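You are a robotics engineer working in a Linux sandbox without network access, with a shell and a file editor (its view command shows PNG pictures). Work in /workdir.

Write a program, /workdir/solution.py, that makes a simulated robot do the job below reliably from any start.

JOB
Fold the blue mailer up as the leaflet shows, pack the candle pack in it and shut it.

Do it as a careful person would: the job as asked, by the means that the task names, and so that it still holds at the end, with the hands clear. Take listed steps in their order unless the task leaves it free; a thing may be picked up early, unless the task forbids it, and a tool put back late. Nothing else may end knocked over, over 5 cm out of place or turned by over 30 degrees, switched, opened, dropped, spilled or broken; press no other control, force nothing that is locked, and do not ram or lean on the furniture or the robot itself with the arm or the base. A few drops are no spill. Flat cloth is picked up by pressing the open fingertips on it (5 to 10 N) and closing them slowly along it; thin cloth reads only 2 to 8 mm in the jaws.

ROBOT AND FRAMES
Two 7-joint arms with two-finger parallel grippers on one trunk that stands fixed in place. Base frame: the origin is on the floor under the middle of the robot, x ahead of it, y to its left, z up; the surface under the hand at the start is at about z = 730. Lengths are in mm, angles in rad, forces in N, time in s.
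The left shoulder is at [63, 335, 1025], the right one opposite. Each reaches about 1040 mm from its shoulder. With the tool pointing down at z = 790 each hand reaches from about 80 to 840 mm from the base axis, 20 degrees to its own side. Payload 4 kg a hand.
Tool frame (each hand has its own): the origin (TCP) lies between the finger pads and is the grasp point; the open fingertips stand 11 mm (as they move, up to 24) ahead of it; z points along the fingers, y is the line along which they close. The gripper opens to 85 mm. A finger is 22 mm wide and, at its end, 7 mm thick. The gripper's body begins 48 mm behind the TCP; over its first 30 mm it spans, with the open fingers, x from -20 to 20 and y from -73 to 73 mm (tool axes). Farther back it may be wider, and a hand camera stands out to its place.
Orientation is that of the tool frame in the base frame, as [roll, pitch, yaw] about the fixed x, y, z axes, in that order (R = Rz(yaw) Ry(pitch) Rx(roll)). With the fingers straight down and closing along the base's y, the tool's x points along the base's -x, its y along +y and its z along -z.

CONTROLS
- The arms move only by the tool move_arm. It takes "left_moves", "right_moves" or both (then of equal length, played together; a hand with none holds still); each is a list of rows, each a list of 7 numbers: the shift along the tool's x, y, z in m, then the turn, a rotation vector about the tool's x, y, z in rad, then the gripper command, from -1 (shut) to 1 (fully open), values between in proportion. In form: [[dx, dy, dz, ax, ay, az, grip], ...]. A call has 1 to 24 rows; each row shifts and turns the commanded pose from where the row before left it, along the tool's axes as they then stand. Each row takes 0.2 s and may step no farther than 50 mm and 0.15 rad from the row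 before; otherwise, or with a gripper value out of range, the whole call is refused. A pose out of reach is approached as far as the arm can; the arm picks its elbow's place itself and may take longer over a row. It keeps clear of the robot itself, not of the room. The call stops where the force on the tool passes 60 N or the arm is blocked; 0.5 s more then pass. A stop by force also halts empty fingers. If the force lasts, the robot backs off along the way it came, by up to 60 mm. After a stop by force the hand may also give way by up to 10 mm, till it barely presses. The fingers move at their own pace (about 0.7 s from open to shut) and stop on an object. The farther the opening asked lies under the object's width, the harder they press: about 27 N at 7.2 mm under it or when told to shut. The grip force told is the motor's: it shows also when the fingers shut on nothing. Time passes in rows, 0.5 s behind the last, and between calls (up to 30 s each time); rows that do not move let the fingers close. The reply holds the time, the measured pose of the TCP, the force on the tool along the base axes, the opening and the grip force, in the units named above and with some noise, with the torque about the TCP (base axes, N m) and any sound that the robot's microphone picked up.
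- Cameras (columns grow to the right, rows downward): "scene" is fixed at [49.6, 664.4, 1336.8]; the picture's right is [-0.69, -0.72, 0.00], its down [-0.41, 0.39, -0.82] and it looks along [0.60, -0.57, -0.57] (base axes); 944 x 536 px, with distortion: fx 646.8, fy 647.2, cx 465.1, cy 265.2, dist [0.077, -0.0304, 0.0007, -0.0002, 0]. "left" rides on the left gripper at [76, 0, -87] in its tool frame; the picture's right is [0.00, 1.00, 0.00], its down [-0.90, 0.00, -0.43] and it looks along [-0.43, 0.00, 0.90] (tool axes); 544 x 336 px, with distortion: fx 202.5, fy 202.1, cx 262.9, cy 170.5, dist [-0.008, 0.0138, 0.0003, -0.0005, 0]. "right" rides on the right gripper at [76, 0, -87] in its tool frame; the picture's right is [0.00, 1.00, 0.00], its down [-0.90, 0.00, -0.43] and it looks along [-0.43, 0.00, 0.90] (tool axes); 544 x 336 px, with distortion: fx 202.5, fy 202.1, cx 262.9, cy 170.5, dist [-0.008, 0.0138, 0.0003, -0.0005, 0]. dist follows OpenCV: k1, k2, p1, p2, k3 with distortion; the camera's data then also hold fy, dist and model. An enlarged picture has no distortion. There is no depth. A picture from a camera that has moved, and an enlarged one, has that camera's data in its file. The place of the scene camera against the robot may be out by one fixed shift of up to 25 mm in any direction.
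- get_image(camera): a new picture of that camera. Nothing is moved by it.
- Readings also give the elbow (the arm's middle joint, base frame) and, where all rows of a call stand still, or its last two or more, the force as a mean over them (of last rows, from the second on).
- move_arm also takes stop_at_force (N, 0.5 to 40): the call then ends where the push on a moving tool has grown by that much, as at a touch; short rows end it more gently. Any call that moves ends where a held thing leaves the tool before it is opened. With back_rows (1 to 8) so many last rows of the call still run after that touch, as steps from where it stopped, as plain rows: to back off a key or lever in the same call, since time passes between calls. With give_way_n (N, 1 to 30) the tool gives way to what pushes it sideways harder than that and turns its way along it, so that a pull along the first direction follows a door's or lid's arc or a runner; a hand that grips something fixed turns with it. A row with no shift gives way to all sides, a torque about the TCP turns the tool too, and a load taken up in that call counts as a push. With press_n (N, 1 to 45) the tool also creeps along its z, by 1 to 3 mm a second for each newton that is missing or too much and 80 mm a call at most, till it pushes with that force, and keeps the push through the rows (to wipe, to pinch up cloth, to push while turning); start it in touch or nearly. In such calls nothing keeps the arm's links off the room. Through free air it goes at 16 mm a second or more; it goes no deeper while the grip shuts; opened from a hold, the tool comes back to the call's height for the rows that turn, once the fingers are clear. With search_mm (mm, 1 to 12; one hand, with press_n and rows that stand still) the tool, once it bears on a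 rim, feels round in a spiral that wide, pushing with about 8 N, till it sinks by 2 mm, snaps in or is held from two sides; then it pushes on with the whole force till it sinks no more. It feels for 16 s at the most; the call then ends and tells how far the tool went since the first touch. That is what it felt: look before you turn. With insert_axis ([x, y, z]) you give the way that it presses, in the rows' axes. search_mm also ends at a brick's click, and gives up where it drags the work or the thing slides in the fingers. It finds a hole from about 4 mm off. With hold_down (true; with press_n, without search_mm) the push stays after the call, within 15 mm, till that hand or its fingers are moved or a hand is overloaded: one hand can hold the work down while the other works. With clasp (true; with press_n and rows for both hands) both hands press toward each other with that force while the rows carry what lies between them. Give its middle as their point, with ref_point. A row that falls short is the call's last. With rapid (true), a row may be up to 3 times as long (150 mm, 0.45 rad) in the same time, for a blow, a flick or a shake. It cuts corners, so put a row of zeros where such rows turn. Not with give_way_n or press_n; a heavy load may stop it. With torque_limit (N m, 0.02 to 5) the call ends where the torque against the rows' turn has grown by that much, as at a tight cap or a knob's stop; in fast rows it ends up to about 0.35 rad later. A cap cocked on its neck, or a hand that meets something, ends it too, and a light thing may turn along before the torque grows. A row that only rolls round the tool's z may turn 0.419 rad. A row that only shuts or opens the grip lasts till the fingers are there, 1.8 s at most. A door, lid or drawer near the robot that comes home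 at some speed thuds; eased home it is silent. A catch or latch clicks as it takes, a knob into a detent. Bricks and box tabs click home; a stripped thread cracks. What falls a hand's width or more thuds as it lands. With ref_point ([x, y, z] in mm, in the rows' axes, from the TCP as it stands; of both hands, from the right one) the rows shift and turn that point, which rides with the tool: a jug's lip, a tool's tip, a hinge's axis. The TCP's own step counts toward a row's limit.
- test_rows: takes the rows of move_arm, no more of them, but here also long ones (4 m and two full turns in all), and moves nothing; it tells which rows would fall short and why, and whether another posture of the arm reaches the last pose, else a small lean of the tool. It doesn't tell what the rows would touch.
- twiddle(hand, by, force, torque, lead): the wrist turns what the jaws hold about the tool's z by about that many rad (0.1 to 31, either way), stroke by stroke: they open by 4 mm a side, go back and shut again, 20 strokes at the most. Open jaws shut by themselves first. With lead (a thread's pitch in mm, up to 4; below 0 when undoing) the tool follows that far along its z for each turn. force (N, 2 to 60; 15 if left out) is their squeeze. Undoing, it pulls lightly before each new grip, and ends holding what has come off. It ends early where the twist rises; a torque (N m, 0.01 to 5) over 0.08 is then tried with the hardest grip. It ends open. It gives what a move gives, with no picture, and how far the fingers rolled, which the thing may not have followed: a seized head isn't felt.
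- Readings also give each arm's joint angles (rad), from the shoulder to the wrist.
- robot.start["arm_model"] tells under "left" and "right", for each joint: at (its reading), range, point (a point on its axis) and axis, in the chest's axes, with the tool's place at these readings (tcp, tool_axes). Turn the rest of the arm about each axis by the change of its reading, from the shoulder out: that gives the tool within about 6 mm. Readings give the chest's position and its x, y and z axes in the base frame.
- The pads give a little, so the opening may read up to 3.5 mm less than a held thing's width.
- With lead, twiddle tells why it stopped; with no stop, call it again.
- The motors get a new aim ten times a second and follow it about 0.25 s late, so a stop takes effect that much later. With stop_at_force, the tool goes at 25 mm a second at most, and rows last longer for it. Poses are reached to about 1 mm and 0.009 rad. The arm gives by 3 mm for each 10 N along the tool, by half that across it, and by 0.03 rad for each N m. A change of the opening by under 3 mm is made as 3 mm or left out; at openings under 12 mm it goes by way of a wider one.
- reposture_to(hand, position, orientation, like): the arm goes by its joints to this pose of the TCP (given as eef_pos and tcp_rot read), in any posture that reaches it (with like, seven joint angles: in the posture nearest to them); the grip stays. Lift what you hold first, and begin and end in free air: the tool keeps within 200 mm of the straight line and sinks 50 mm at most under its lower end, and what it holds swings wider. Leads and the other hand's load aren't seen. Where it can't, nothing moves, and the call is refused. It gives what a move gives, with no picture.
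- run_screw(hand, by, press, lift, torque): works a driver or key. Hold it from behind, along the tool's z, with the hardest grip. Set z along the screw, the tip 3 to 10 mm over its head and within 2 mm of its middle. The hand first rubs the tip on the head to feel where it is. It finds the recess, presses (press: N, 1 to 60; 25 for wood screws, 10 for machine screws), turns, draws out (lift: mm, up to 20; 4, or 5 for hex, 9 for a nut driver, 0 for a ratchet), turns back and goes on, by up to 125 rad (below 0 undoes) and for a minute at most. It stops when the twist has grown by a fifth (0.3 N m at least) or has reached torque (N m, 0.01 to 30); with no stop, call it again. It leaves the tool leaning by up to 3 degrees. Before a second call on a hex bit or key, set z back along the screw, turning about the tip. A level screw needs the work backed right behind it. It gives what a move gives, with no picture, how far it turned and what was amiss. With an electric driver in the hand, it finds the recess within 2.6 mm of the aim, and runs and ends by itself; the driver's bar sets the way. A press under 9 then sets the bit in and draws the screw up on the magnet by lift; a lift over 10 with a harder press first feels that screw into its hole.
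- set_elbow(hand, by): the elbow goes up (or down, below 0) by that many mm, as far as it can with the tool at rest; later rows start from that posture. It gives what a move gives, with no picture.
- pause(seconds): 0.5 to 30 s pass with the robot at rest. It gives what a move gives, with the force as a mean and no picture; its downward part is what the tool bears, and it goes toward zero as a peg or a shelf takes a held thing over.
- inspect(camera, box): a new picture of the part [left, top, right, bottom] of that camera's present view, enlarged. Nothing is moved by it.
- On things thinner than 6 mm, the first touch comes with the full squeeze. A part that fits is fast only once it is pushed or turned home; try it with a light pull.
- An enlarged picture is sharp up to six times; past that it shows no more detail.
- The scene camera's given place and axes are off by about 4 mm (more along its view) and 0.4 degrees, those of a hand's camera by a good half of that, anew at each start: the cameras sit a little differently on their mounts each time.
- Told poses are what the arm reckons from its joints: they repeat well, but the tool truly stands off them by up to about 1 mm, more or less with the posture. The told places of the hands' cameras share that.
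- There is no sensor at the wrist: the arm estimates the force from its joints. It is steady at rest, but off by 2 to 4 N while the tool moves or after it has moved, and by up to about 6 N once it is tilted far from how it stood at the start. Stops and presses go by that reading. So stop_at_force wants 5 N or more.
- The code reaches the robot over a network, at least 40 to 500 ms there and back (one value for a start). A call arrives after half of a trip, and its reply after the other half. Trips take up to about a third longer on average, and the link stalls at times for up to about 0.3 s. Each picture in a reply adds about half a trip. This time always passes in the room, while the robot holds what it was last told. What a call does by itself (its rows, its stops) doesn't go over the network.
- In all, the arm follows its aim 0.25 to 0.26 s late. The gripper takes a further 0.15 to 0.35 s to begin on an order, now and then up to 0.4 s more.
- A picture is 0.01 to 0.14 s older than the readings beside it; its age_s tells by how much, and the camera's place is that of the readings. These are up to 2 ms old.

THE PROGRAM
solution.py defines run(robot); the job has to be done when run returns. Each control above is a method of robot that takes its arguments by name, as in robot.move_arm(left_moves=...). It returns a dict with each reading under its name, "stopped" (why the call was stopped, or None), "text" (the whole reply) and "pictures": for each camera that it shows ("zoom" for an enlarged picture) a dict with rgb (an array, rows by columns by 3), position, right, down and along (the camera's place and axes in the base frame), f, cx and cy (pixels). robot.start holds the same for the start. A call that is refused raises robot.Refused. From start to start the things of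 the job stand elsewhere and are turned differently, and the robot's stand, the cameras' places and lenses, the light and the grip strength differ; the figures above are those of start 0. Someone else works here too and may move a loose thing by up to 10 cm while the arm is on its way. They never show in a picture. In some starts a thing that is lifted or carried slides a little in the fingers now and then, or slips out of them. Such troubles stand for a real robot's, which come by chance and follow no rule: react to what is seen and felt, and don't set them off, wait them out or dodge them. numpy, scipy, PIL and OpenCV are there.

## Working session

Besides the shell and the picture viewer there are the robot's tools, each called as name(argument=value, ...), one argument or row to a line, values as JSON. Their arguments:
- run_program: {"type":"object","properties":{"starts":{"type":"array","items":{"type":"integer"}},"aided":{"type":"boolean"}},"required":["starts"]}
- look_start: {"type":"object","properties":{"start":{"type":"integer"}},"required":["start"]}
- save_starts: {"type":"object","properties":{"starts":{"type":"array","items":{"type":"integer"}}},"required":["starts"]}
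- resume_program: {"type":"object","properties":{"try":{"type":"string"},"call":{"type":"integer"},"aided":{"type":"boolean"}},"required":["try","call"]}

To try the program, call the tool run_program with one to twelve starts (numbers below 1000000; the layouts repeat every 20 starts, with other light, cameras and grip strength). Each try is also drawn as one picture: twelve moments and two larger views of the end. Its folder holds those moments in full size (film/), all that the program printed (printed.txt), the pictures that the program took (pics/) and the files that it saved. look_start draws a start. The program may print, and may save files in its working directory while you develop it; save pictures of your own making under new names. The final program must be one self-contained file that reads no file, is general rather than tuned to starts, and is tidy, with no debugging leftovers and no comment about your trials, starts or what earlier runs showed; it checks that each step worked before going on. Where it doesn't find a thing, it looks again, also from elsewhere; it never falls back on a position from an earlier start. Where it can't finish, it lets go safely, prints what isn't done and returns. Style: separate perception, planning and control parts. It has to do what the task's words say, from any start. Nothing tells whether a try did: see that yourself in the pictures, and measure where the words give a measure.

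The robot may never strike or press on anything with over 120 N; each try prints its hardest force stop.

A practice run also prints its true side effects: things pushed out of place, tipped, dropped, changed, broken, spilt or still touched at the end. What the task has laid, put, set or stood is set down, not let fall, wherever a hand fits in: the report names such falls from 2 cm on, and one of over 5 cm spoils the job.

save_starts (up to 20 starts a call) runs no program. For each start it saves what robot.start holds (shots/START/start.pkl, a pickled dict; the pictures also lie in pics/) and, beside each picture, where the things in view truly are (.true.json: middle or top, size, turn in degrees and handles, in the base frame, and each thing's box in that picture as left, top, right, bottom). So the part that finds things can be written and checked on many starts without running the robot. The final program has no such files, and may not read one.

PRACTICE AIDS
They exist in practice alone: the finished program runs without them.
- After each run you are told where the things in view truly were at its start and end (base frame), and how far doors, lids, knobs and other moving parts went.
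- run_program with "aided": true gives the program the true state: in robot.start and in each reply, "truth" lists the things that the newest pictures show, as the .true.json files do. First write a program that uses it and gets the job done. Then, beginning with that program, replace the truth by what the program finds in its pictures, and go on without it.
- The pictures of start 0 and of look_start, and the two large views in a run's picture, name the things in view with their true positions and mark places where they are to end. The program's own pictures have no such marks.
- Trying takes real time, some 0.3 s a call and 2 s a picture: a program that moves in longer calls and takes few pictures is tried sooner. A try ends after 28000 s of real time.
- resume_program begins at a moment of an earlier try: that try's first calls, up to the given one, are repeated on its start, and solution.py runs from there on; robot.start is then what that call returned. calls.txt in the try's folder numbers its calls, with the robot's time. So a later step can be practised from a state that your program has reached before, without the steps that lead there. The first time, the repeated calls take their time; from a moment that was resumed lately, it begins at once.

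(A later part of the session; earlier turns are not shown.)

```bash
cd /workdir && ls && ls dev src
```

```text
dev
pics
runs
shots
solution.py
src
start0
dev:
dbg.py
e1.py
e2.py
e3.py
e4.py
e5.py
e6.py
e7.py
kin.py
last.sh
layouts.pkl
lib.py
m1.py
m2.py
m3.py
mk.sh
model.py
off.py
ov.py
place.py
reach.py

src:
a_geometry.py
c_control.py
```

```bash
cd /workdir && cat src/a_geometry.py src/c_control.py dev/dbg.py dev/mk.sh dev/last.sh
```

```text
"""Folds the blue mailer, packs the candle pack in it and shuts the lid.

Mailer frame: origin under the middle of the base, X to the right, Y toward the lid, Z up; mm and degrees.
A hand's waypoints use u, the distance along X toward that hand's own side, so one path serves both hands.
"""
from collections import namedtuple

import cv2
import numpy as np
from scipy.spatial.transform import Rotation

# ================================================================ geometry

TABLE = 730.0
X, Y, Z = np.eye(3)
HANDS = ('left', 'right')
SIGN = {'left': -1, 'right': 1}
OTHER = {'left': 'right', 'right': 'left'}
OPEN = 85.0


def vec(*a):
    return np.array(a, float)


def cos_sin(deg):
    return np.cos(np.radians(deg)), np.sin(np.radians(deg))


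def rot(axis, deg):
    return Rotation.from_rotvec(np.radians(deg) * np.asarray(axis, float)).as_matrix()


def wrap(deg):
    return (deg + 180) % 360 - 180


def tool_axes(turn):
    """Axes of a tool given as (azimuth of its camera side, lean of its wrist along x, along y)."""
    lean = Rotation.from_rotvec(np.radians([-turn[2], turn[1], 0])).as_matrix()
    return lean @ rot(Z, turn[0] - 180) @ np.diag([-1.0, 1, -1])


def tool_turn(axes, near):
    """Inverse of tool_axes, with the azimuth closest to near."""
    normal = np.cross(-Z, axes[:, 2])
    size = np.linalg.norm(normal)
    lean = normal / max(size, 1e-9) * np.arctan2(size, -axes[2, 2])
    x = Rotation.from_rotvec(-lean).apply(axes[:, 0])
    azimuth = np.degrees(np.arctan2(x[1], x[0]))
    return vec(near + wrap(azimuth - near), np.degrees(lean[1]), -np.degrees(lean[0]))


def tip_ahead(opening):
    """How far the fingertips stand ahead of the TCP."""
    return np.sqrt(57.5 ** 2 - (opening / 2 - 5.7) ** 2) - 33


Pose = namedtuple('Pose', 'tip turn opening')
Way = namedtuple('Way', 'u y z azimuth lean toward opening', defaults=(0, 0, 0))


class Frame(namedtuple('Frame', 'x y yaw')):
    """A place on the table."""

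    def world(self, points):
        return np.asarray(points, float) @ rot(Z, self.yaw).T + vec(self.x, self.y, TABLE)

    def local(self, points):
        return (np.asarray(points, float) - vec(self.x, self.y, TABLE)) @ rot(Z, self.yaw)

    def pose(self, hand, way):
        azimuth, toward = way.azimuth, way.toward
        if hand == 'left':
            azimuth, toward = 180 - azimuth, 180 - toward
        c, s = cos_sin(toward + self.yaw)
        return Pose(self.world((SIGN[hand] * way.u, way.y, way.z)),
                    vec(azimuth + self.yaw, way.lean * c, way.lean * s), way.opening)


# ================================================================ control

class Failed(Exception):
    """A step could not be brought to its end."""


class Arms:
    """Turns fingertip waypoints into rows for move_arm and keeps track of the commanded poses."""

    def __init__(self, robot):
        self.robot = robot
        self.reading = robot.start
        self.aim = {}
        for hand in HANDS:
            q7 = np.degrees(self.reading[hand + '_joint angles'][6])
            opening = self.reading[hand + '_opening']
            self.adopt(hand, SIGN[hand] * (q7 + 28), 0.0 if opening < 2 else min(opening, OPEN))

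    def adopt(self, hand, azimuth, opening):
        """Takes the measured pose as the commanded one."""
        axes = Rotation.from_euler('xyz', self.reading[hand + '_tcp_rot']).as_matrix()
        tip = np.array(self.reading[hand + '_eef_pos']) + axes[:, 2] * tip_ahead(opening)
        self.aim[hand] = Pose(tip, tool_turn(axes, azimuth), opening)

    def tip(self, hand):
        axes = Rotation.from_euler('xyz', self.reading[hand + '_tcp_rot']).as_matrix()
        return np.array(self.reading[hand + '_eef_pos']) + axes[:, 2] * tip_ahead(self.aim[hand].opening)

    def force(self, hand):
        return np.array(self.reading[hand + '_ft_force'])

    def opening(self, hand):
        return self.reading[hand + '_opening']

    @staticmethod
    def between(a, b, part):
        return Pose(*(p + (q - p) * part for p, q in zip(a, b)))

    @staticmethod
    def row(a, b):
        axes_a, axes_b = tool_axes(a.turn), tool_axes(b.turn)
        shift = b.tip - axes_b[:, 2] * tip_ahead(b.opening) - a.tip + axes_a[:, 2] * tip_ahead(a.opening)
        turn = Rotation.from_matrix(axes_a.T @ axes_b).as_rotvec()
        return [*map(float, axes_a.T @ shift / 1000), *map(float, turn), float(b.opening / OPEN * 2 - 1)]

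    def row_count(self, a, b, step, roll):
        sixths = np.array([self.row(self.between(a, b, k / 6), self.between(a, b, (k + 1) / 6)) for k in range(6)])
        shift = 6000 * np.linalg.norm(sixths[:, :3], axis=1).max()
        turn = 6 * np.linalg.norm(sixths[:, 3:6], axis=1).max()
        return int(np.ceil(max(shift / step, turn / (0.4 if roll else 0.14), abs(b.opening - a.opening) / 30, 1) - 1e-6))

    def move(self, paths, step=45, roll=False, **options):
        """Plays the hands' lists of poses together, waypoint by waypoint; False if the arms were stopped."""
        tracks = {hand: [self.aim[hand]] for hand in paths}
        for k in range(max(map(len, paths.values()))):
            goals = {hand: path[min(k, len(path) - 1)] for hand, path in paths.items()}
            count = max(self.row_count(tracks[hand][-1], goals[hand], step, roll) for hand in paths)
            for hand, track in tracks.items():
                track += [self.between(track[-1], goals[hand], (i + 1) / count) for i in range(count)]
        for first in range(0, len(track) - 1, 24):
            rows = {}
            for hand, track in tracks.items():
                part = track[first:first + 25]
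                rows[hand + '_moves'] = [self.row(a, b) for a, b in zip(part, part[1:])]
            self.reading = self.robot.move_arm(**rows, **options)
            for hand, track in tracks.items():
                self.aim[hand] = track[first:first + 25][-1]
            if self.reading['stopped'] or 'out of reach' in self.reading['text']:
                for hand in paths:
                    self.adopt(hand, self.aim[hand].turn[0], self.aim[hand].opening)
                return False
        return True

    def roll(self, azimuths):
        """Turns the hands about their own axes."""
        paths = {}
        for hand, azimuth in azimuths.items():
            aim = self.aim[hand]
            paths[hand] = [aim._replace(turn=vec(azimuth, *aim.turn[1:]))]
        return self.move(paths, roll=True)

    def wait(self, seconds):
        self.reading = self.robot.pause(seconds=seconds)


# ================================================================ development only
np.set_printoptions(precision=1, suppress=True, linewidth=160)
import pickle
_LOG = open('log.txt', 'w'); _PK = open('calls.pkl', 'wb')
def log(*a):
    _LOG.write(' '.join(str(x) for x in a) + '\n'); _LOG.flush()
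class Spy:
    """wraps the robot: counts calls, logs poses and truth"""
    def __init__(s, robot):
        s._r = robot; s.start = robot.start; s.Refused = robot.Refused; s.n = 0; s.T = {}; s.all = {}; s.job = None; s.tag = ''
        s.sc = robot.start['pictures'].get('scene'); s.last = robot.start; s.note(robot.start)
    def note(s, r):
        out = []
        for t in r.get('truth', []):
            s.all[t['name']] = t
            if ('mailer' in t['name'] or 'candle' in t['name']) and 'inside' not in t['name']:
                k = ''.join(w[0] if t['name'] != 'blue mailer lid' else w for w in t['name'].replace('blue mailer ', '').split())
                if 'now' in t:
                    v = round(t['now'])
                    if s.T.get(k, 0) != v: out.append(f'{k}={v}')
                else:
                    f = s.job.box if s.job and s.job.box else Frame(0, 0, 0)
                    w = (*t['centre'], t['yaw'], t['tilt']); v = w
                    if s.T.get(k) != v: out.append(f"{k}=({','.join(str(round(x)) for x in f.local(t['centre']))}|{wrap(t['yaw'] - f.yaw):.0f},{t['tilt']:.0f})")
                s.T[k] = v
        return '-> ' + ' '.join(sorted(out)) if out else ''
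    def __getattr__(s, name):
        fn = getattr(s._r, name)
        def call(**kw):
            try: r = fn(**kw)
            except s.Refused as e: log('REFUSED', name, e); raise
            s.n += 1
            if name == 'test_rows': return r
            pickle.dump((name, kw, {k: v for k, v in r.items() if k != 'pictures'}), _PK); _PK.flush()
            s.last = r; ms = []; f = s.job.box if s.job and s.job.box else Frame(0, 0, 0); g = lambda v: ','.join('%.0f' % x for x in v)
            for h in HANDS:
                if h + '_moves' in kw or kw.get('hand') == h or name == 'pause':
                    R = Rotation.from_euler('xyz', r[h + '_tcp_rot']).as_matrix(); w = min(max(r[h + '_opening'], 0), 85)
                    m = vec(SIGN[h], 1, 1)
                    ms.append(f"{h[0].upper()}({g(m * f.local(np.array(r[h + '_eef_pos']) + R[:, 2] * tip_ahead(w)))}) F({g(m * (np.array(r[h + '_ft_force']) @ rot(Z, f.yaw)))})" + (f' w{w:.1f}' if w > .4 else '') + ' q[' + g(np.degrees(r[h + '_joint angles'])) + ']')
            extra = [l[:230] for l in r['text'].split('\n') if not l.startswith(('time', 'left_', 'right_', 'chest', 'left joints', 'right joints'))] if name not in ('get_image', 'inspect') else []
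            log(f'[{s.n}] {s.tag or (name if name != "move_arm" else "")} t={r.get("time", "")}', *ms, *extra, s.note(r)); s.tag = ''
            return r
        return call
    def snap(s, at=(0, 0, 40), size=190):
        if s.sc is None: s.sc = s.get_image(camera='scene')['pictures']['scene']
        c = s.sc; d = s.job.box.world(at) - np.array(c['position']); z = d @ c['along']
        u = c['f'] * (d @ c['right']) / z + c['cx']; v = c['f'] * (d @ c['down']) / z + c['cy']; k = c['f'] * size / z
        s.inspect(camera='scene', box=[int(max(0, u - k)), int(max(0, v - k * .6)), int(min(944, u + k)), int(min(536, v + k * .6))])
    def true_frame(s):
        M = {'back wall': (0, 56.5), 'front wall': (0, -56.5), 'left outer wall': (-95.6, 0), 'right outer wall': (95.6, 0)}
        T = {t['name']: t for t in s.last['truth']}; flat = lambda n: abs(s.all.get('blue mailer ' + n, {}).get('now', 99)) < 2
        for n, k in (('left', -1), ('right', 1)):
            if flat(n + ' outer wall'): M.update({n + ' wall top': (k * 151, 0), n + ' inner wall': (k * 157.6, 0)})
            if flat('front wall'): M[n + ' front ear'] = (k * 92.4, -84.8)
            if flat('back wall'): M.update({n + ' back ear': (k * 92.4, 84.8), n + ' lid wing': (k * 84.6, 164.8), 'lid': (0, 111.6), 'tuck flap': (0, 221.2)})
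        b = T.get('blue mailer') or s.all['blue mailer']; A = [(0, 0)]; B = [b['centre'][:2]]
        for n, p in M.items():
            if 'blue mailer ' + n in T: A.append(p); B.append(T['blue mailer ' + n]['pivot'][:2])
        A = np.array(A, float); B = np.array(B, float); a = A - A.mean(0); c = B - B.mean(0)
        th = np.degrees(np.arctan2((a[:, 0] * c[:, 1] - a[:, 1] * c[:, 0]).sum(), (a * c).sum())) if len(A) > 2 else b['yaw']
        return Frame(*(B.mean(0) - rot(Z, th)[:2, :2] @ A.mean(0)), th)
#!/bin/bash
# usage: mk.sh mechanics.py "python statements of run"
cd /workdir; cat src/a_geometry.py src/c_control.py dev/dbg.py "$1" > solution.py
printf '\n\ndef run(robot):\n    j = Job(Spy(robot))\n    %s\n' "$2" >> solution.py; python3 -c "import solution"; rm -f log.txt calls.pkl; date
#!/bin/bash
# usage: last.sh [n runs]
i=0; rm -f /tmp/last*.jpg
for d in $(ls -d /workdir/runs/* | tail -${1:-1}); do
echo $d $(date +%T); cat $d/log.txt 2>/dev/null | sed "${Q:-s/ q\[[^]]*\]//g}" | grep -v "inspect t= $" | grep -v "${2:-ZZZZ}"; cat $d/printed.txt | tail -20
python3 - $d $i <<'P'
import sys,glob
from PIL import Image,ImageDraw
d=sys.argv[1];fs=[f for f in sorted(glob.glob(d+'/pics/*.png')) if '/000_' not in f]
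if fs:
    fs=fs[-12:];c=2 if len(fs)<=4 else 3;w=1500//c;h=int(w*.6)
    im=Image.new('RGB',(c*w,h*((len(fs)+c-1)//c)))
    for i,f in enumerate(fs):
        a=Image.open(f);k=min(w/a.width,h/a.height);a=a.resize((int(a.width*k),int(a.height*k)),3)
        ImageDraw.Draw(a).text((4,4),f.split('/')[-1],fill=(255,255,0));im.paste(a,((i%c)*w,(i//c)*h))
    im.save(f'/tmp/last{sys.argv[2]}.jpg',quality=88)
P
i=$((i+1)); done
```

```bash
cd /workdir && cat dev/m3.py
```

```text
class Job:
    def __init__(s, robot):
        s.robot = robot; robot.job = s; s.box = None; s.arms = Arms(robot)
        try: s.look()
        except Exception: pass
    def look(s):
        new = s.robot.true_frame()
        log('   frame', np.array(new), '' if s.box is None else (s.box.local((new.x, new.y, 0))[:2], round(new.yaw - s.box.yaw, 1))); s.box = new
    def go(s, tag='', step=45, **paths):
        s.robot.tag = tag
        opts = {k: paths.pop(k) for k in list(paths) if k not in HANDS}
        ok = s.arms.move({h: [w if isinstance(w, Pose) else s.box.pose(h, w) for w in (p if isinstance(p, list) else [p])] for h, p in paths.items()}, step, **opts)
        if not ok and 'stop_at_force' not in opts: log('   NOT OK')
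        return ok
    def do(s, hand, tag, path, step=45, **opts): return s.go(tag, step, **{hand: path}, **opts)
    def roll(s, **az):
        s.robot.tag = 'roll'; s.arms.roll({h: s.box.pose(h, Way(0, 0, 0, a)).turn[0] for h, a in az.items()})
    def snap(s, *a, **k): s.robot.snap(*a, **k)
    def posture(s, hand, way):
        p = s.box.pose(hand, way); R = tool_axes(p.turn); s.robot.tag = 'posture'
        like = [0.0, .6, -.45, 1.7, .4, 1.0, float(np.radians(SIGN[hand] * (p.turn[0] if hand == 'right' else p.turn[0]) - 50))]
        s.arms.reading = s.robot.reposture_to(hand=hand, position=list(map(float, p.tip - R[:, 2] * tip_ahead(s.arms.aim[hand].opening))), orientation=list(map(float, Rotation.from_matrix(R).as_euler('xyz'))), like=like)
        s.arms.adopt(hand, p.turn[0], s.arms.aim[hand].opening)

def aligned(tip, back, camera, opening, near):
    t = tool_turn(np.column_stack([camera, np.cross(camera, back), -back]), near)
    return Way(*tip, t[0], np.hypot(t[1], t[2]), np.degrees(np.arctan2(t[2], t[1])), opening)
def axes_of(way):
    c, s = cos_sin(way.toward); return tool_axes((way.azimuth, way.lean * c, way.lean * s))
def drawn_back(way, by):
    return Way(*(vec(*way[:3]) - by * axes_of(way)[:, 2]), *way[3:])
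def jaw(point, out, azimuth, lean, tilt, opening):
    camera = vec(*cos_sin(azimuth), 0); (cl, sl), (ct, st) = cos_sin(lean), cos_sin(tilt)
    across, up = out * cl - Z * sl, out * sl + Z * cl
    return aligned(vec(*point) - across * opening / 2 + up * 11 * abs(st), up * ct + camera * st, camera * ct - up * st, opening, azimuth)
def finger_on(point, normal, azimuth, lean, toward):
    way = Way(0, 0, 0, azimuth, lean, toward); a = np.abs(normal @ axes_of(way))
    return Way(*(point + normal * (11 * a[0] + 7.5 * a[1])), *way[3:])
def arc(hinge, length, steps): return [(hinge + length * cos_sin(a)[0] - bite, max(length * cos_sin(a)[1] - under, 0)) for a, bite, under in steps]
def first_lift(hinge, length, bite, top=35):
    edge = hinge + length
    return [(edge + 7, 14), (edge + 5, 1), (edge + 3, -1.5), (edge - bite, -1.5)], arc(hinge, length, [(a, bite + 2.5, .6) for a in np.linspace(0, top, 5)[1:]]) + arc(hinge, length, [(top - 5, 0, 0)]) + [(edge + 4, length * cos_sin(top - 12)[1]), (edge + 4, 1)]
def second_lift(hinge, length):
    return arc(hinge, length, ((12, 3.5, 10), (25, 3.5, 11), (40, 3.5, 11), (55, 2, 11), (70, 0, 13))) + [(hinge + 4, length - 16)]
def on_ear(wall, ear, opening=0, off=0, g=37):
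    c, s = cos_sin(g); R = rot(X, wall) @ rot(-Y, ear)
    return aligned(vec(92.4, 56.5, 1.5) + R @ vec(21, 24, off), R @ vec(c, s, 0), R @ vec(-s, c, 0), opening, 90 + wall)
PARK = Way(200, -40, 150, 180, 25, 0)

def back_wall(j, goal):
    j.posture('left', Way(150, 60, 170, 120, 0, 0, OPEN)); j.posture('right', Way(150, 0, 170, 180, 20, 0, OPEN))
    down, up = first_lift(92.4, 53.1, 4); pad = lambda u, z: jaw((u, 80, z), X, 90, 3, 0, OPEN)
    j.go('over', left=pad(155, 50), right=Way(30, 25, 40, 180, 38, -40))
    j.go('hold', 15, right=Way(30, 25, -5, 180, 38, -40)); j.look()
    j.go('edge', 20, left=[pad(*p) for p in down])
    j.go('lift', 8, left=[pad(*p) for p in up]); j.go('lift2', 8, left=[pad(*p) for p in second_lift(92.4, 53.1)]); j.look()
    j.go('erect', 15, left=on_ear(0, 90, OPEN, 40))
    j.go('pinch', 15, left=[on_ear(0, 90)] * 3)
    j.go('unhold', right=[Way(35, 20, 25, 180, 38, -40), PARK])
    start = j.box; n = 4
    ear = lambda a: np.interp(a, (0, 90, 130, 150), (90, 20, -12, -29))
    j.go('half', left=[on_ear(a, ear(a)) for a in range(8, 49, 8)])
    j.go('carry', 20, left=[Frame(*(np.array(start) + (np.array(goal) - start) * k / n)).pose('left', on_ear(48, ear(48))) for k in range(1, n + 1)])
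    j.box = goal
    j.go('over', left=[on_ear(a, ear(a)) for a in range(56, 137, 8)])
    j.go('over', left=[on_ear(a, ear(a)) for a in (143, 150, 152)])
    j.arms.wait(30)
    j.go('back', left=[on_ear(a, e) for a, e in ((143, -22), (130, -12), (115, 0), (100, 8), (92, 10))])
    w = on_ear(92, 10, 30); j.go('open', left=[w] * 3)
    j.go('away', left=[drawn_back(w, 70), PARK]); j.look(); j.snap()

def front_grip(opening, z=34): return jaw((58, -56.5 - opening / 2, z), -Y, 180, 0, -28, opening)
def on_front(a, tilt=-25):
    c, s = cos_sin(a); return jaw((52, -56.5 - 42 * c - 1.5 * s, 1.5 + 42 * s - 1.5 * c), -Y, 180, 0, tilt, 30)
def front_wall(j, fresh=True):
    hold = Way(15, 18, 16, 270, 37, -7)
    down, up = first_lift(56.5, 54.5, 6); pad = lambda y, z, tilt=0: jaw((48, -y, z), -Y, 180, 3, tilt, OPEN)
    if fresh:
        j.roll(right=270)
        j.go('over', left=pad(122, 70), right=[drawn_back(hold, 100), hold])
        j.go('hold', 12, right=hold._replace(u=18, y=13, z=-13))
    else: j.arms.aim['right'] = j.box.pose('right', Way(15, 18, -13, 270, 37, -7))
    bear(j, 'right', (0, 5, 42)); j.look()
    j.go('edge', 20, left=[pad(*p) for p in down])
    j.go('lift', 8, left=[pad(*p) for p in up]); j.go('lift2', 8, left=[pad(*p, t) for p, t in zip(second_lift(56.5, 54.5), (0, 0, 0, 0, -6, -12))]); j.look()
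    assert j.robot.T['fw'] > 50
    j.go('narrow', left=[on_front(85)] * 3)
    j.go('fold', 12, left=[on_front(a) for a in range(100, 161, 10)]); j.arms.wait(15)
    j.go('relax', 15, left=[on_front(a) for a in range(150, 79, -10)])
    j.go('place', left=front_grip(30)); j.go('pinch', left=[front_grip(0)] * 3); j.look()
    j.go('unhold', right=[hold, drawn_back(hold, 100), PARK._replace(azimuth=270)]); j.roll(right=180); j.snap()

def on_ear_face(side, wall, e, lean, toward):
    R = rot(X, wall) @ rot(-Y, e); m = vec(1, side, 1)
    return finger_on(m * (vec(92.4, 56.5, 1.5) + R @ vec(38, 22, -1.5)), m * (R @ -Z), 180, lean, toward)
def back_ear(e):
    E = (-35, -15, 5, 25, 45, 70, 90, 115, 145)
    return on_ear_face(1, 84, e, np.interp(e, E, (45, 45, 45, 43, 42, 40, 36, 30, 30)), np.interp(e, E, (30, 25, 5, -20, -30, -40, -48, -60, -70)))
def front_ear(e): return on_ear_face(-1, 90, e, 18, np.interp(e, (-20, 90, 145), (-35, 0, 25)))
def ears(j, hand, tops=(155, 150)):
    for name, f, top in (('back', back_ear, tops[0]), ('front', front_ear, tops[1])):
        first = f(-35)
        j.do(hand, name + ' ear to', [drawn_back(first, 75), first])
        arc = list(np.linspace(-20, top, 12))
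        j.do(hand, 'fold', [f(e) for e in arc], 15)
        j.do(hand, 'relax', [f(e) for e in np.linspace(top, 70, 6)[1:]] + [drawn_back(f(70), 80)], 20)
    j.snap(); assert j.robot.all[f'blue mailer {hand} front ear']['now'] > 50
def hand_over(j, taker):
    giver = OTHER[taker]
    j.do(taker, 'take', [drawn_back(front_grip(30), 60), front_grip(30)] + [front_grip(0)] * 3, 30)
    j.do(giver, 'give', [front_grip(30)] * 3 + [drawn_back(front_grip(30), 60), PARK], 30); j.look()

def straddle(u, z, lean, opening, tilt=8): return jaw((u, 0, z), X, 270, lean, tilt, opening)
def inner_point(outer, total, r):
    return vec(95.6, 1.5) + 55.4 * vec(*cos_sin(outer)) + 6.6 * vec(*cos_sin(outer + 8)) + r * vec(*cos_sin(total)) + 1.5 * vec(*cos_sin(total - 90))
def by_outer(outer, total, lean): return straddle(*inner_point(outer, total, 40), lean, 40)
def by_inner(outer, total, lean, r=30):
    c, s = cos_sin(lean); return straddle(*(inner_point(outer, total, r) + 43 * vec(c, -s)), lean, 40)
def turned(way, pivot, R):
    axes = R @ axes_of(way)
    return aligned(pivot + R @ (vec(*way[:3]) - pivot), -axes[:, 2], axes[:, 0], way.opening, way.azimuth)
def under_side(a, bite=3):
    lean = min(30, 90 - a); c, s = cos_sin(lean)
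    return straddle(*(vec(95.6, 1.5) + (116 - bite) * vec(*cos_sin(a)) + 1.5 * vec(*cos_sin(a - 90)) - 13 * vec(s, c)), lean, 40)
def side_lift(j, hand):
    holder = OTHER[hand]
    j.do(hand, 'to', [straddle(235, 130, 0, 40)._replace(azimuth=180)]); j.roll(**{hand: 270})
    j.go('tip', **{hand: straddle(225, 45, 30, 40), holder: turned(front_grip(0, 36), vec(95.6, 0, 0), rot(Y, 5))}); j.snap()
    j.do(hand, 'under', [straddle(218, 14, 30, 40), straddle(202, 14, 30, 40)], 20)
    j.do(holder, 'lower', [front_grip(0), front_grip(0, 25)], 10)
    j.do(hand, 'raise', [under_side(a) for a in (18, 30)], 15)
    j.do(hand, 'raise', [under_side(a) for a in (45, 60, 75)] + [by_outer(90, 90, 0)], 15)
    j.do(hand, 'crease', [by_outer(91, t, 0) for t in (110, 130, 150)], 12)
    j.do(hand, 'crease', [by_outer(91, t, 0) for t in (170, 190, 210)], 12); j.snap()
    j.do(hand, 'relax', [by_outer(*s) for s in ((88, 185, 0), (78, 160, 0), (65, 135, 5), (52, 112, 15), (38, 88, 30))], 15)
def side_roll(j, hand):
    j.do(hand, 'behind', [by_outer(30, 70, 35), by_inner(44, 60, 42, 40), by_inner(44, 90, 42, 27)], 25); j.snap()
    j.do(hand, 'push', [by_inner(50, 112, 42, 27), by_inner(58, 128, 42, 28)], 12)
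    j.do(hand, 'push', [by_inner(70, 152, 40)], 12)
    j.do(hand, 'push', [by_inner(80, 170, 32), by_inner(88, 185, 22)], 12); j.snap()
    j.do(hand, 'sweep', [straddle(97.8, 38, 10, 40)], 8)
    j.do(hand, 'sweep', [straddle(97.5, 26, 0, 40)], 8); j.snap()
    for w in (28, 18): j.do(hand, 'close', [straddle(97.3, 24, 0, w)] * 3)
    j.snap()
    j.do(hand, 'close', [straddle(92.3, 24, 0, 0)] * 4); j.snap()
    j.do(hand, 'down', [straddle(92.3, 12, 0, 0)], 4); j.snap()
def bear(j, hand, goal, rounds=3):
    """moves the aim until the hand feels the force goal (u, Y, Z)"""
    goal = rot(Z, j.box.yaw) @ (vec(*goal) * vec(SIGN[hand], 1, 1))
    for _ in range(rounds):
        miss = j.arms.force(hand) - goal
        if np.linalg.norm(miss) < 4: break
        aim = j.arms.aim[hand]; j.do(hand, 'bear', aim._replace(tip=aim.tip + miss * vec(.45, .5, .6)), 6)

def erect(j, hand):
    at = lambda y, z: Way(45, y, z, 270, 0, 0, 40)
    j.do(hand, 'behind lid', [at(0, 235)._replace(u=120), at(170, 235), at(170, 185)])
    j.do(hand, 'erect', [at(35, 188)], 25)
    j.do(hand, 'ease', [at(110, 188)], 12)
    j.do(hand, 'up', [at(110, 240), at(0, 240)._replace(u=180)])
def side(j, hand, first):
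    j.do(OTHER[hand], 'press', front_grip(0, 25), 8)
    side_lift(j, hand)
    if first: j.do(hand, 'out', [by_outer(30, 70, 35), straddle(200, 150, 10, 40)]); erect(j, hand)
    side_roll(j, hand)
    j.do(hand, 'open', [straddle(92.3, 24, 0, 0)] + [straddle(92.3, 24, 0, 40)] * 3)
    j.do(hand, 'leave', [straddle(92.3, 100, 0, 40), PARK._replace(azimuth=270)]); j.roll(**{hand: 180}); j.snap()
    j.do(OTHER[hand], 'ease', front_grip(0), 8); j.look()
```

run_program(
  starts=[4],
  aided=true,
)

```text
start 4: the program ran to its end; ended at 284 s after 128 calls; force stops 0; side effects: cb box left inner is still touched; picture: runs/030_start4/film.png
truly, at the start (base frame, mm): blue mailer middle [478.0, 100.0, 731.0], turned -66.0 degrees; candle pack middle [644.0, -190.0, 748.0], turned -6.0 degrees; blue mailer inside top [482.0, 102.0, 733.0], turned -66.0 degrees; cooker leg middle [510.0, -315.0, 798.0], turned -90.0 degrees; cooker leg middle [555.0, -315.0, 798.0], turned -90.0 degrees; cooker leg middle [600.0, -315.0, 798.0], turned -90.0 degrees; cooker leg middle [645.0, -315.0, 798.0], turned -90.0 degrees; blue mailer right inner wall middle [554.0, -68.0, 731.0], turned to 0.0 degrees (shut 90.0, open 0.0); blue mailer right wall top middle [541.0, -41.0, 731.0], turned to 0.0 degrees (shut 90.0, open 0.0); blue mailer right front ear middle [451.0, -41.0, 731.0], turned to -0.0 degrees (shut 90.0, open 0.0); blue mailer right outer wall middle [529.0, -13.0, 731.0], turned to -0.0 degrees (shut 90.0, open 0.0); blue mailer left back ear middle [506.0, 241.0, 731.0], turned to 0.0 degrees (shut 90.0, open 0.0); wick knob middle [427.0, -355.0, 739.0], turned 90.0 degrees; blue mailer left outer wall middle [428.0, 213.0, 731.0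], turned to -0.0 degrees (shut 90.0, open 0.0); blue mailer back wall middle [555.0, 134.0, 731.0], turned to -0.0 degrees (shut 90.0, open 0.0); blue mailer left wall top middle [416.0, 241.0, 731.0], turned to 0.0 degrees (shut 90.0, open 0.0)
truly, at the end (base frame, mm): blue mailer middle [480.0, 96.0, 731.0], turned -89.0 degrees; candle pack middle [644.0, -190.0, 748.0], turned -6.0 degrees; blue mailer inside top [484.0, 96.0, 733.0], turned -89.0 degrees; blue mailer left front ear middle [447.0, 189.0, 757.0], turned to 88.2 degrees (shut 90.0, open 0.0); blue mailer left inner wall middle [478.0, 190.0, 786.0], turned to 17.2 degrees (shut 90.0, open 0.0); blue mailer left wall top middle [477.0, 219.0, 779.0], turned to 95.2 degrees (shut 90.0, open 0.0); blue mailer left outer wall middle [477.0, 207.0, 755.0], turned to 56.7 degrees (shut 90.0, open 0.0); blue mailer front wall middle [424.0, 95.0, 759.0], turned to 91.6 degrees (shut 90.0, open 0.0); blue mailer left back ear middle [509.0, 190.0, 757.0], turned to 88.5 degrees (shut 90.0, open 0.0); blue mailer left lid wing middle [533.0, 202.0, 843.0], turned to 0.0 degrees (shut 90.0, open 0.0); blue mailer back wall middle [536.0, 97.0, 759.0], turned to 90.5 degrees (shut 90.0, open 0.0); blue mailer lid middle [535.0, 97.0, 841.0], turned to 0.3 degrees (shut 90.0, open 0.0); blue mailer right lid wing middle [537.0, -7.0, 843.0], turned to -0.0 degrees (shut 90.0, open 0.0); blue mailer right front ear middle [449.0, -6.0, 757.0], turned to 67.6 degrees (shut 90.0, open 0.0); blue mailer right inner wall middle [484.0, -88.0, 732.0], turned to 0.1 degrees (shut 90.0, open 0.0); blue mailer tuck flap middle [534.0, 97.0, 920.0], turned to 0.1 degrees (shut 90.0, open 0.0)
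truly, parts that move: blue mailer right inner wall turns from 90 (shut) to 0 (open) degrees: 0 at the start, 0 to 0.2 on the way, 0.1 at the end; blue mailer right wall top turns from 90 (shut) to 0 (open) degrees: 0 at the start, 0 to 0.4 on the way, 0.3 at the end; blue mailer right front ear turns from 90 (shut) to 0 (open) degrees: -0 at the start, -48.8 to 150.7 on the way, 67.6 at the end; blue mailer right outer wall turns from 90 (shut) to 0 (open) degrees: -0 at the start, -0 to 2.9 on the way, 0.1 at the end; blue mailer left back ear turns from 90 (shut) to 0 (open) degrees: 0 at the start, -30.5 to 149.5 on the way, 88.5 at the end; blue mailer left outer wall turns from 90 (shut) to 0 (open) degrees: -0 at the start, -0 to 90.5 on the way, 56.7 at the end; blue mailer back wall turns from 90 (shut) to 0 (open) degrees: -0 at the start, -0 to 148.1 on the way, 90.5 at the end; blue mailer left wall top turns from 90 (shut) to 0 (open) degrees: 0 at the start, 0 to 163.2 on the way, 95.2 at the end
```

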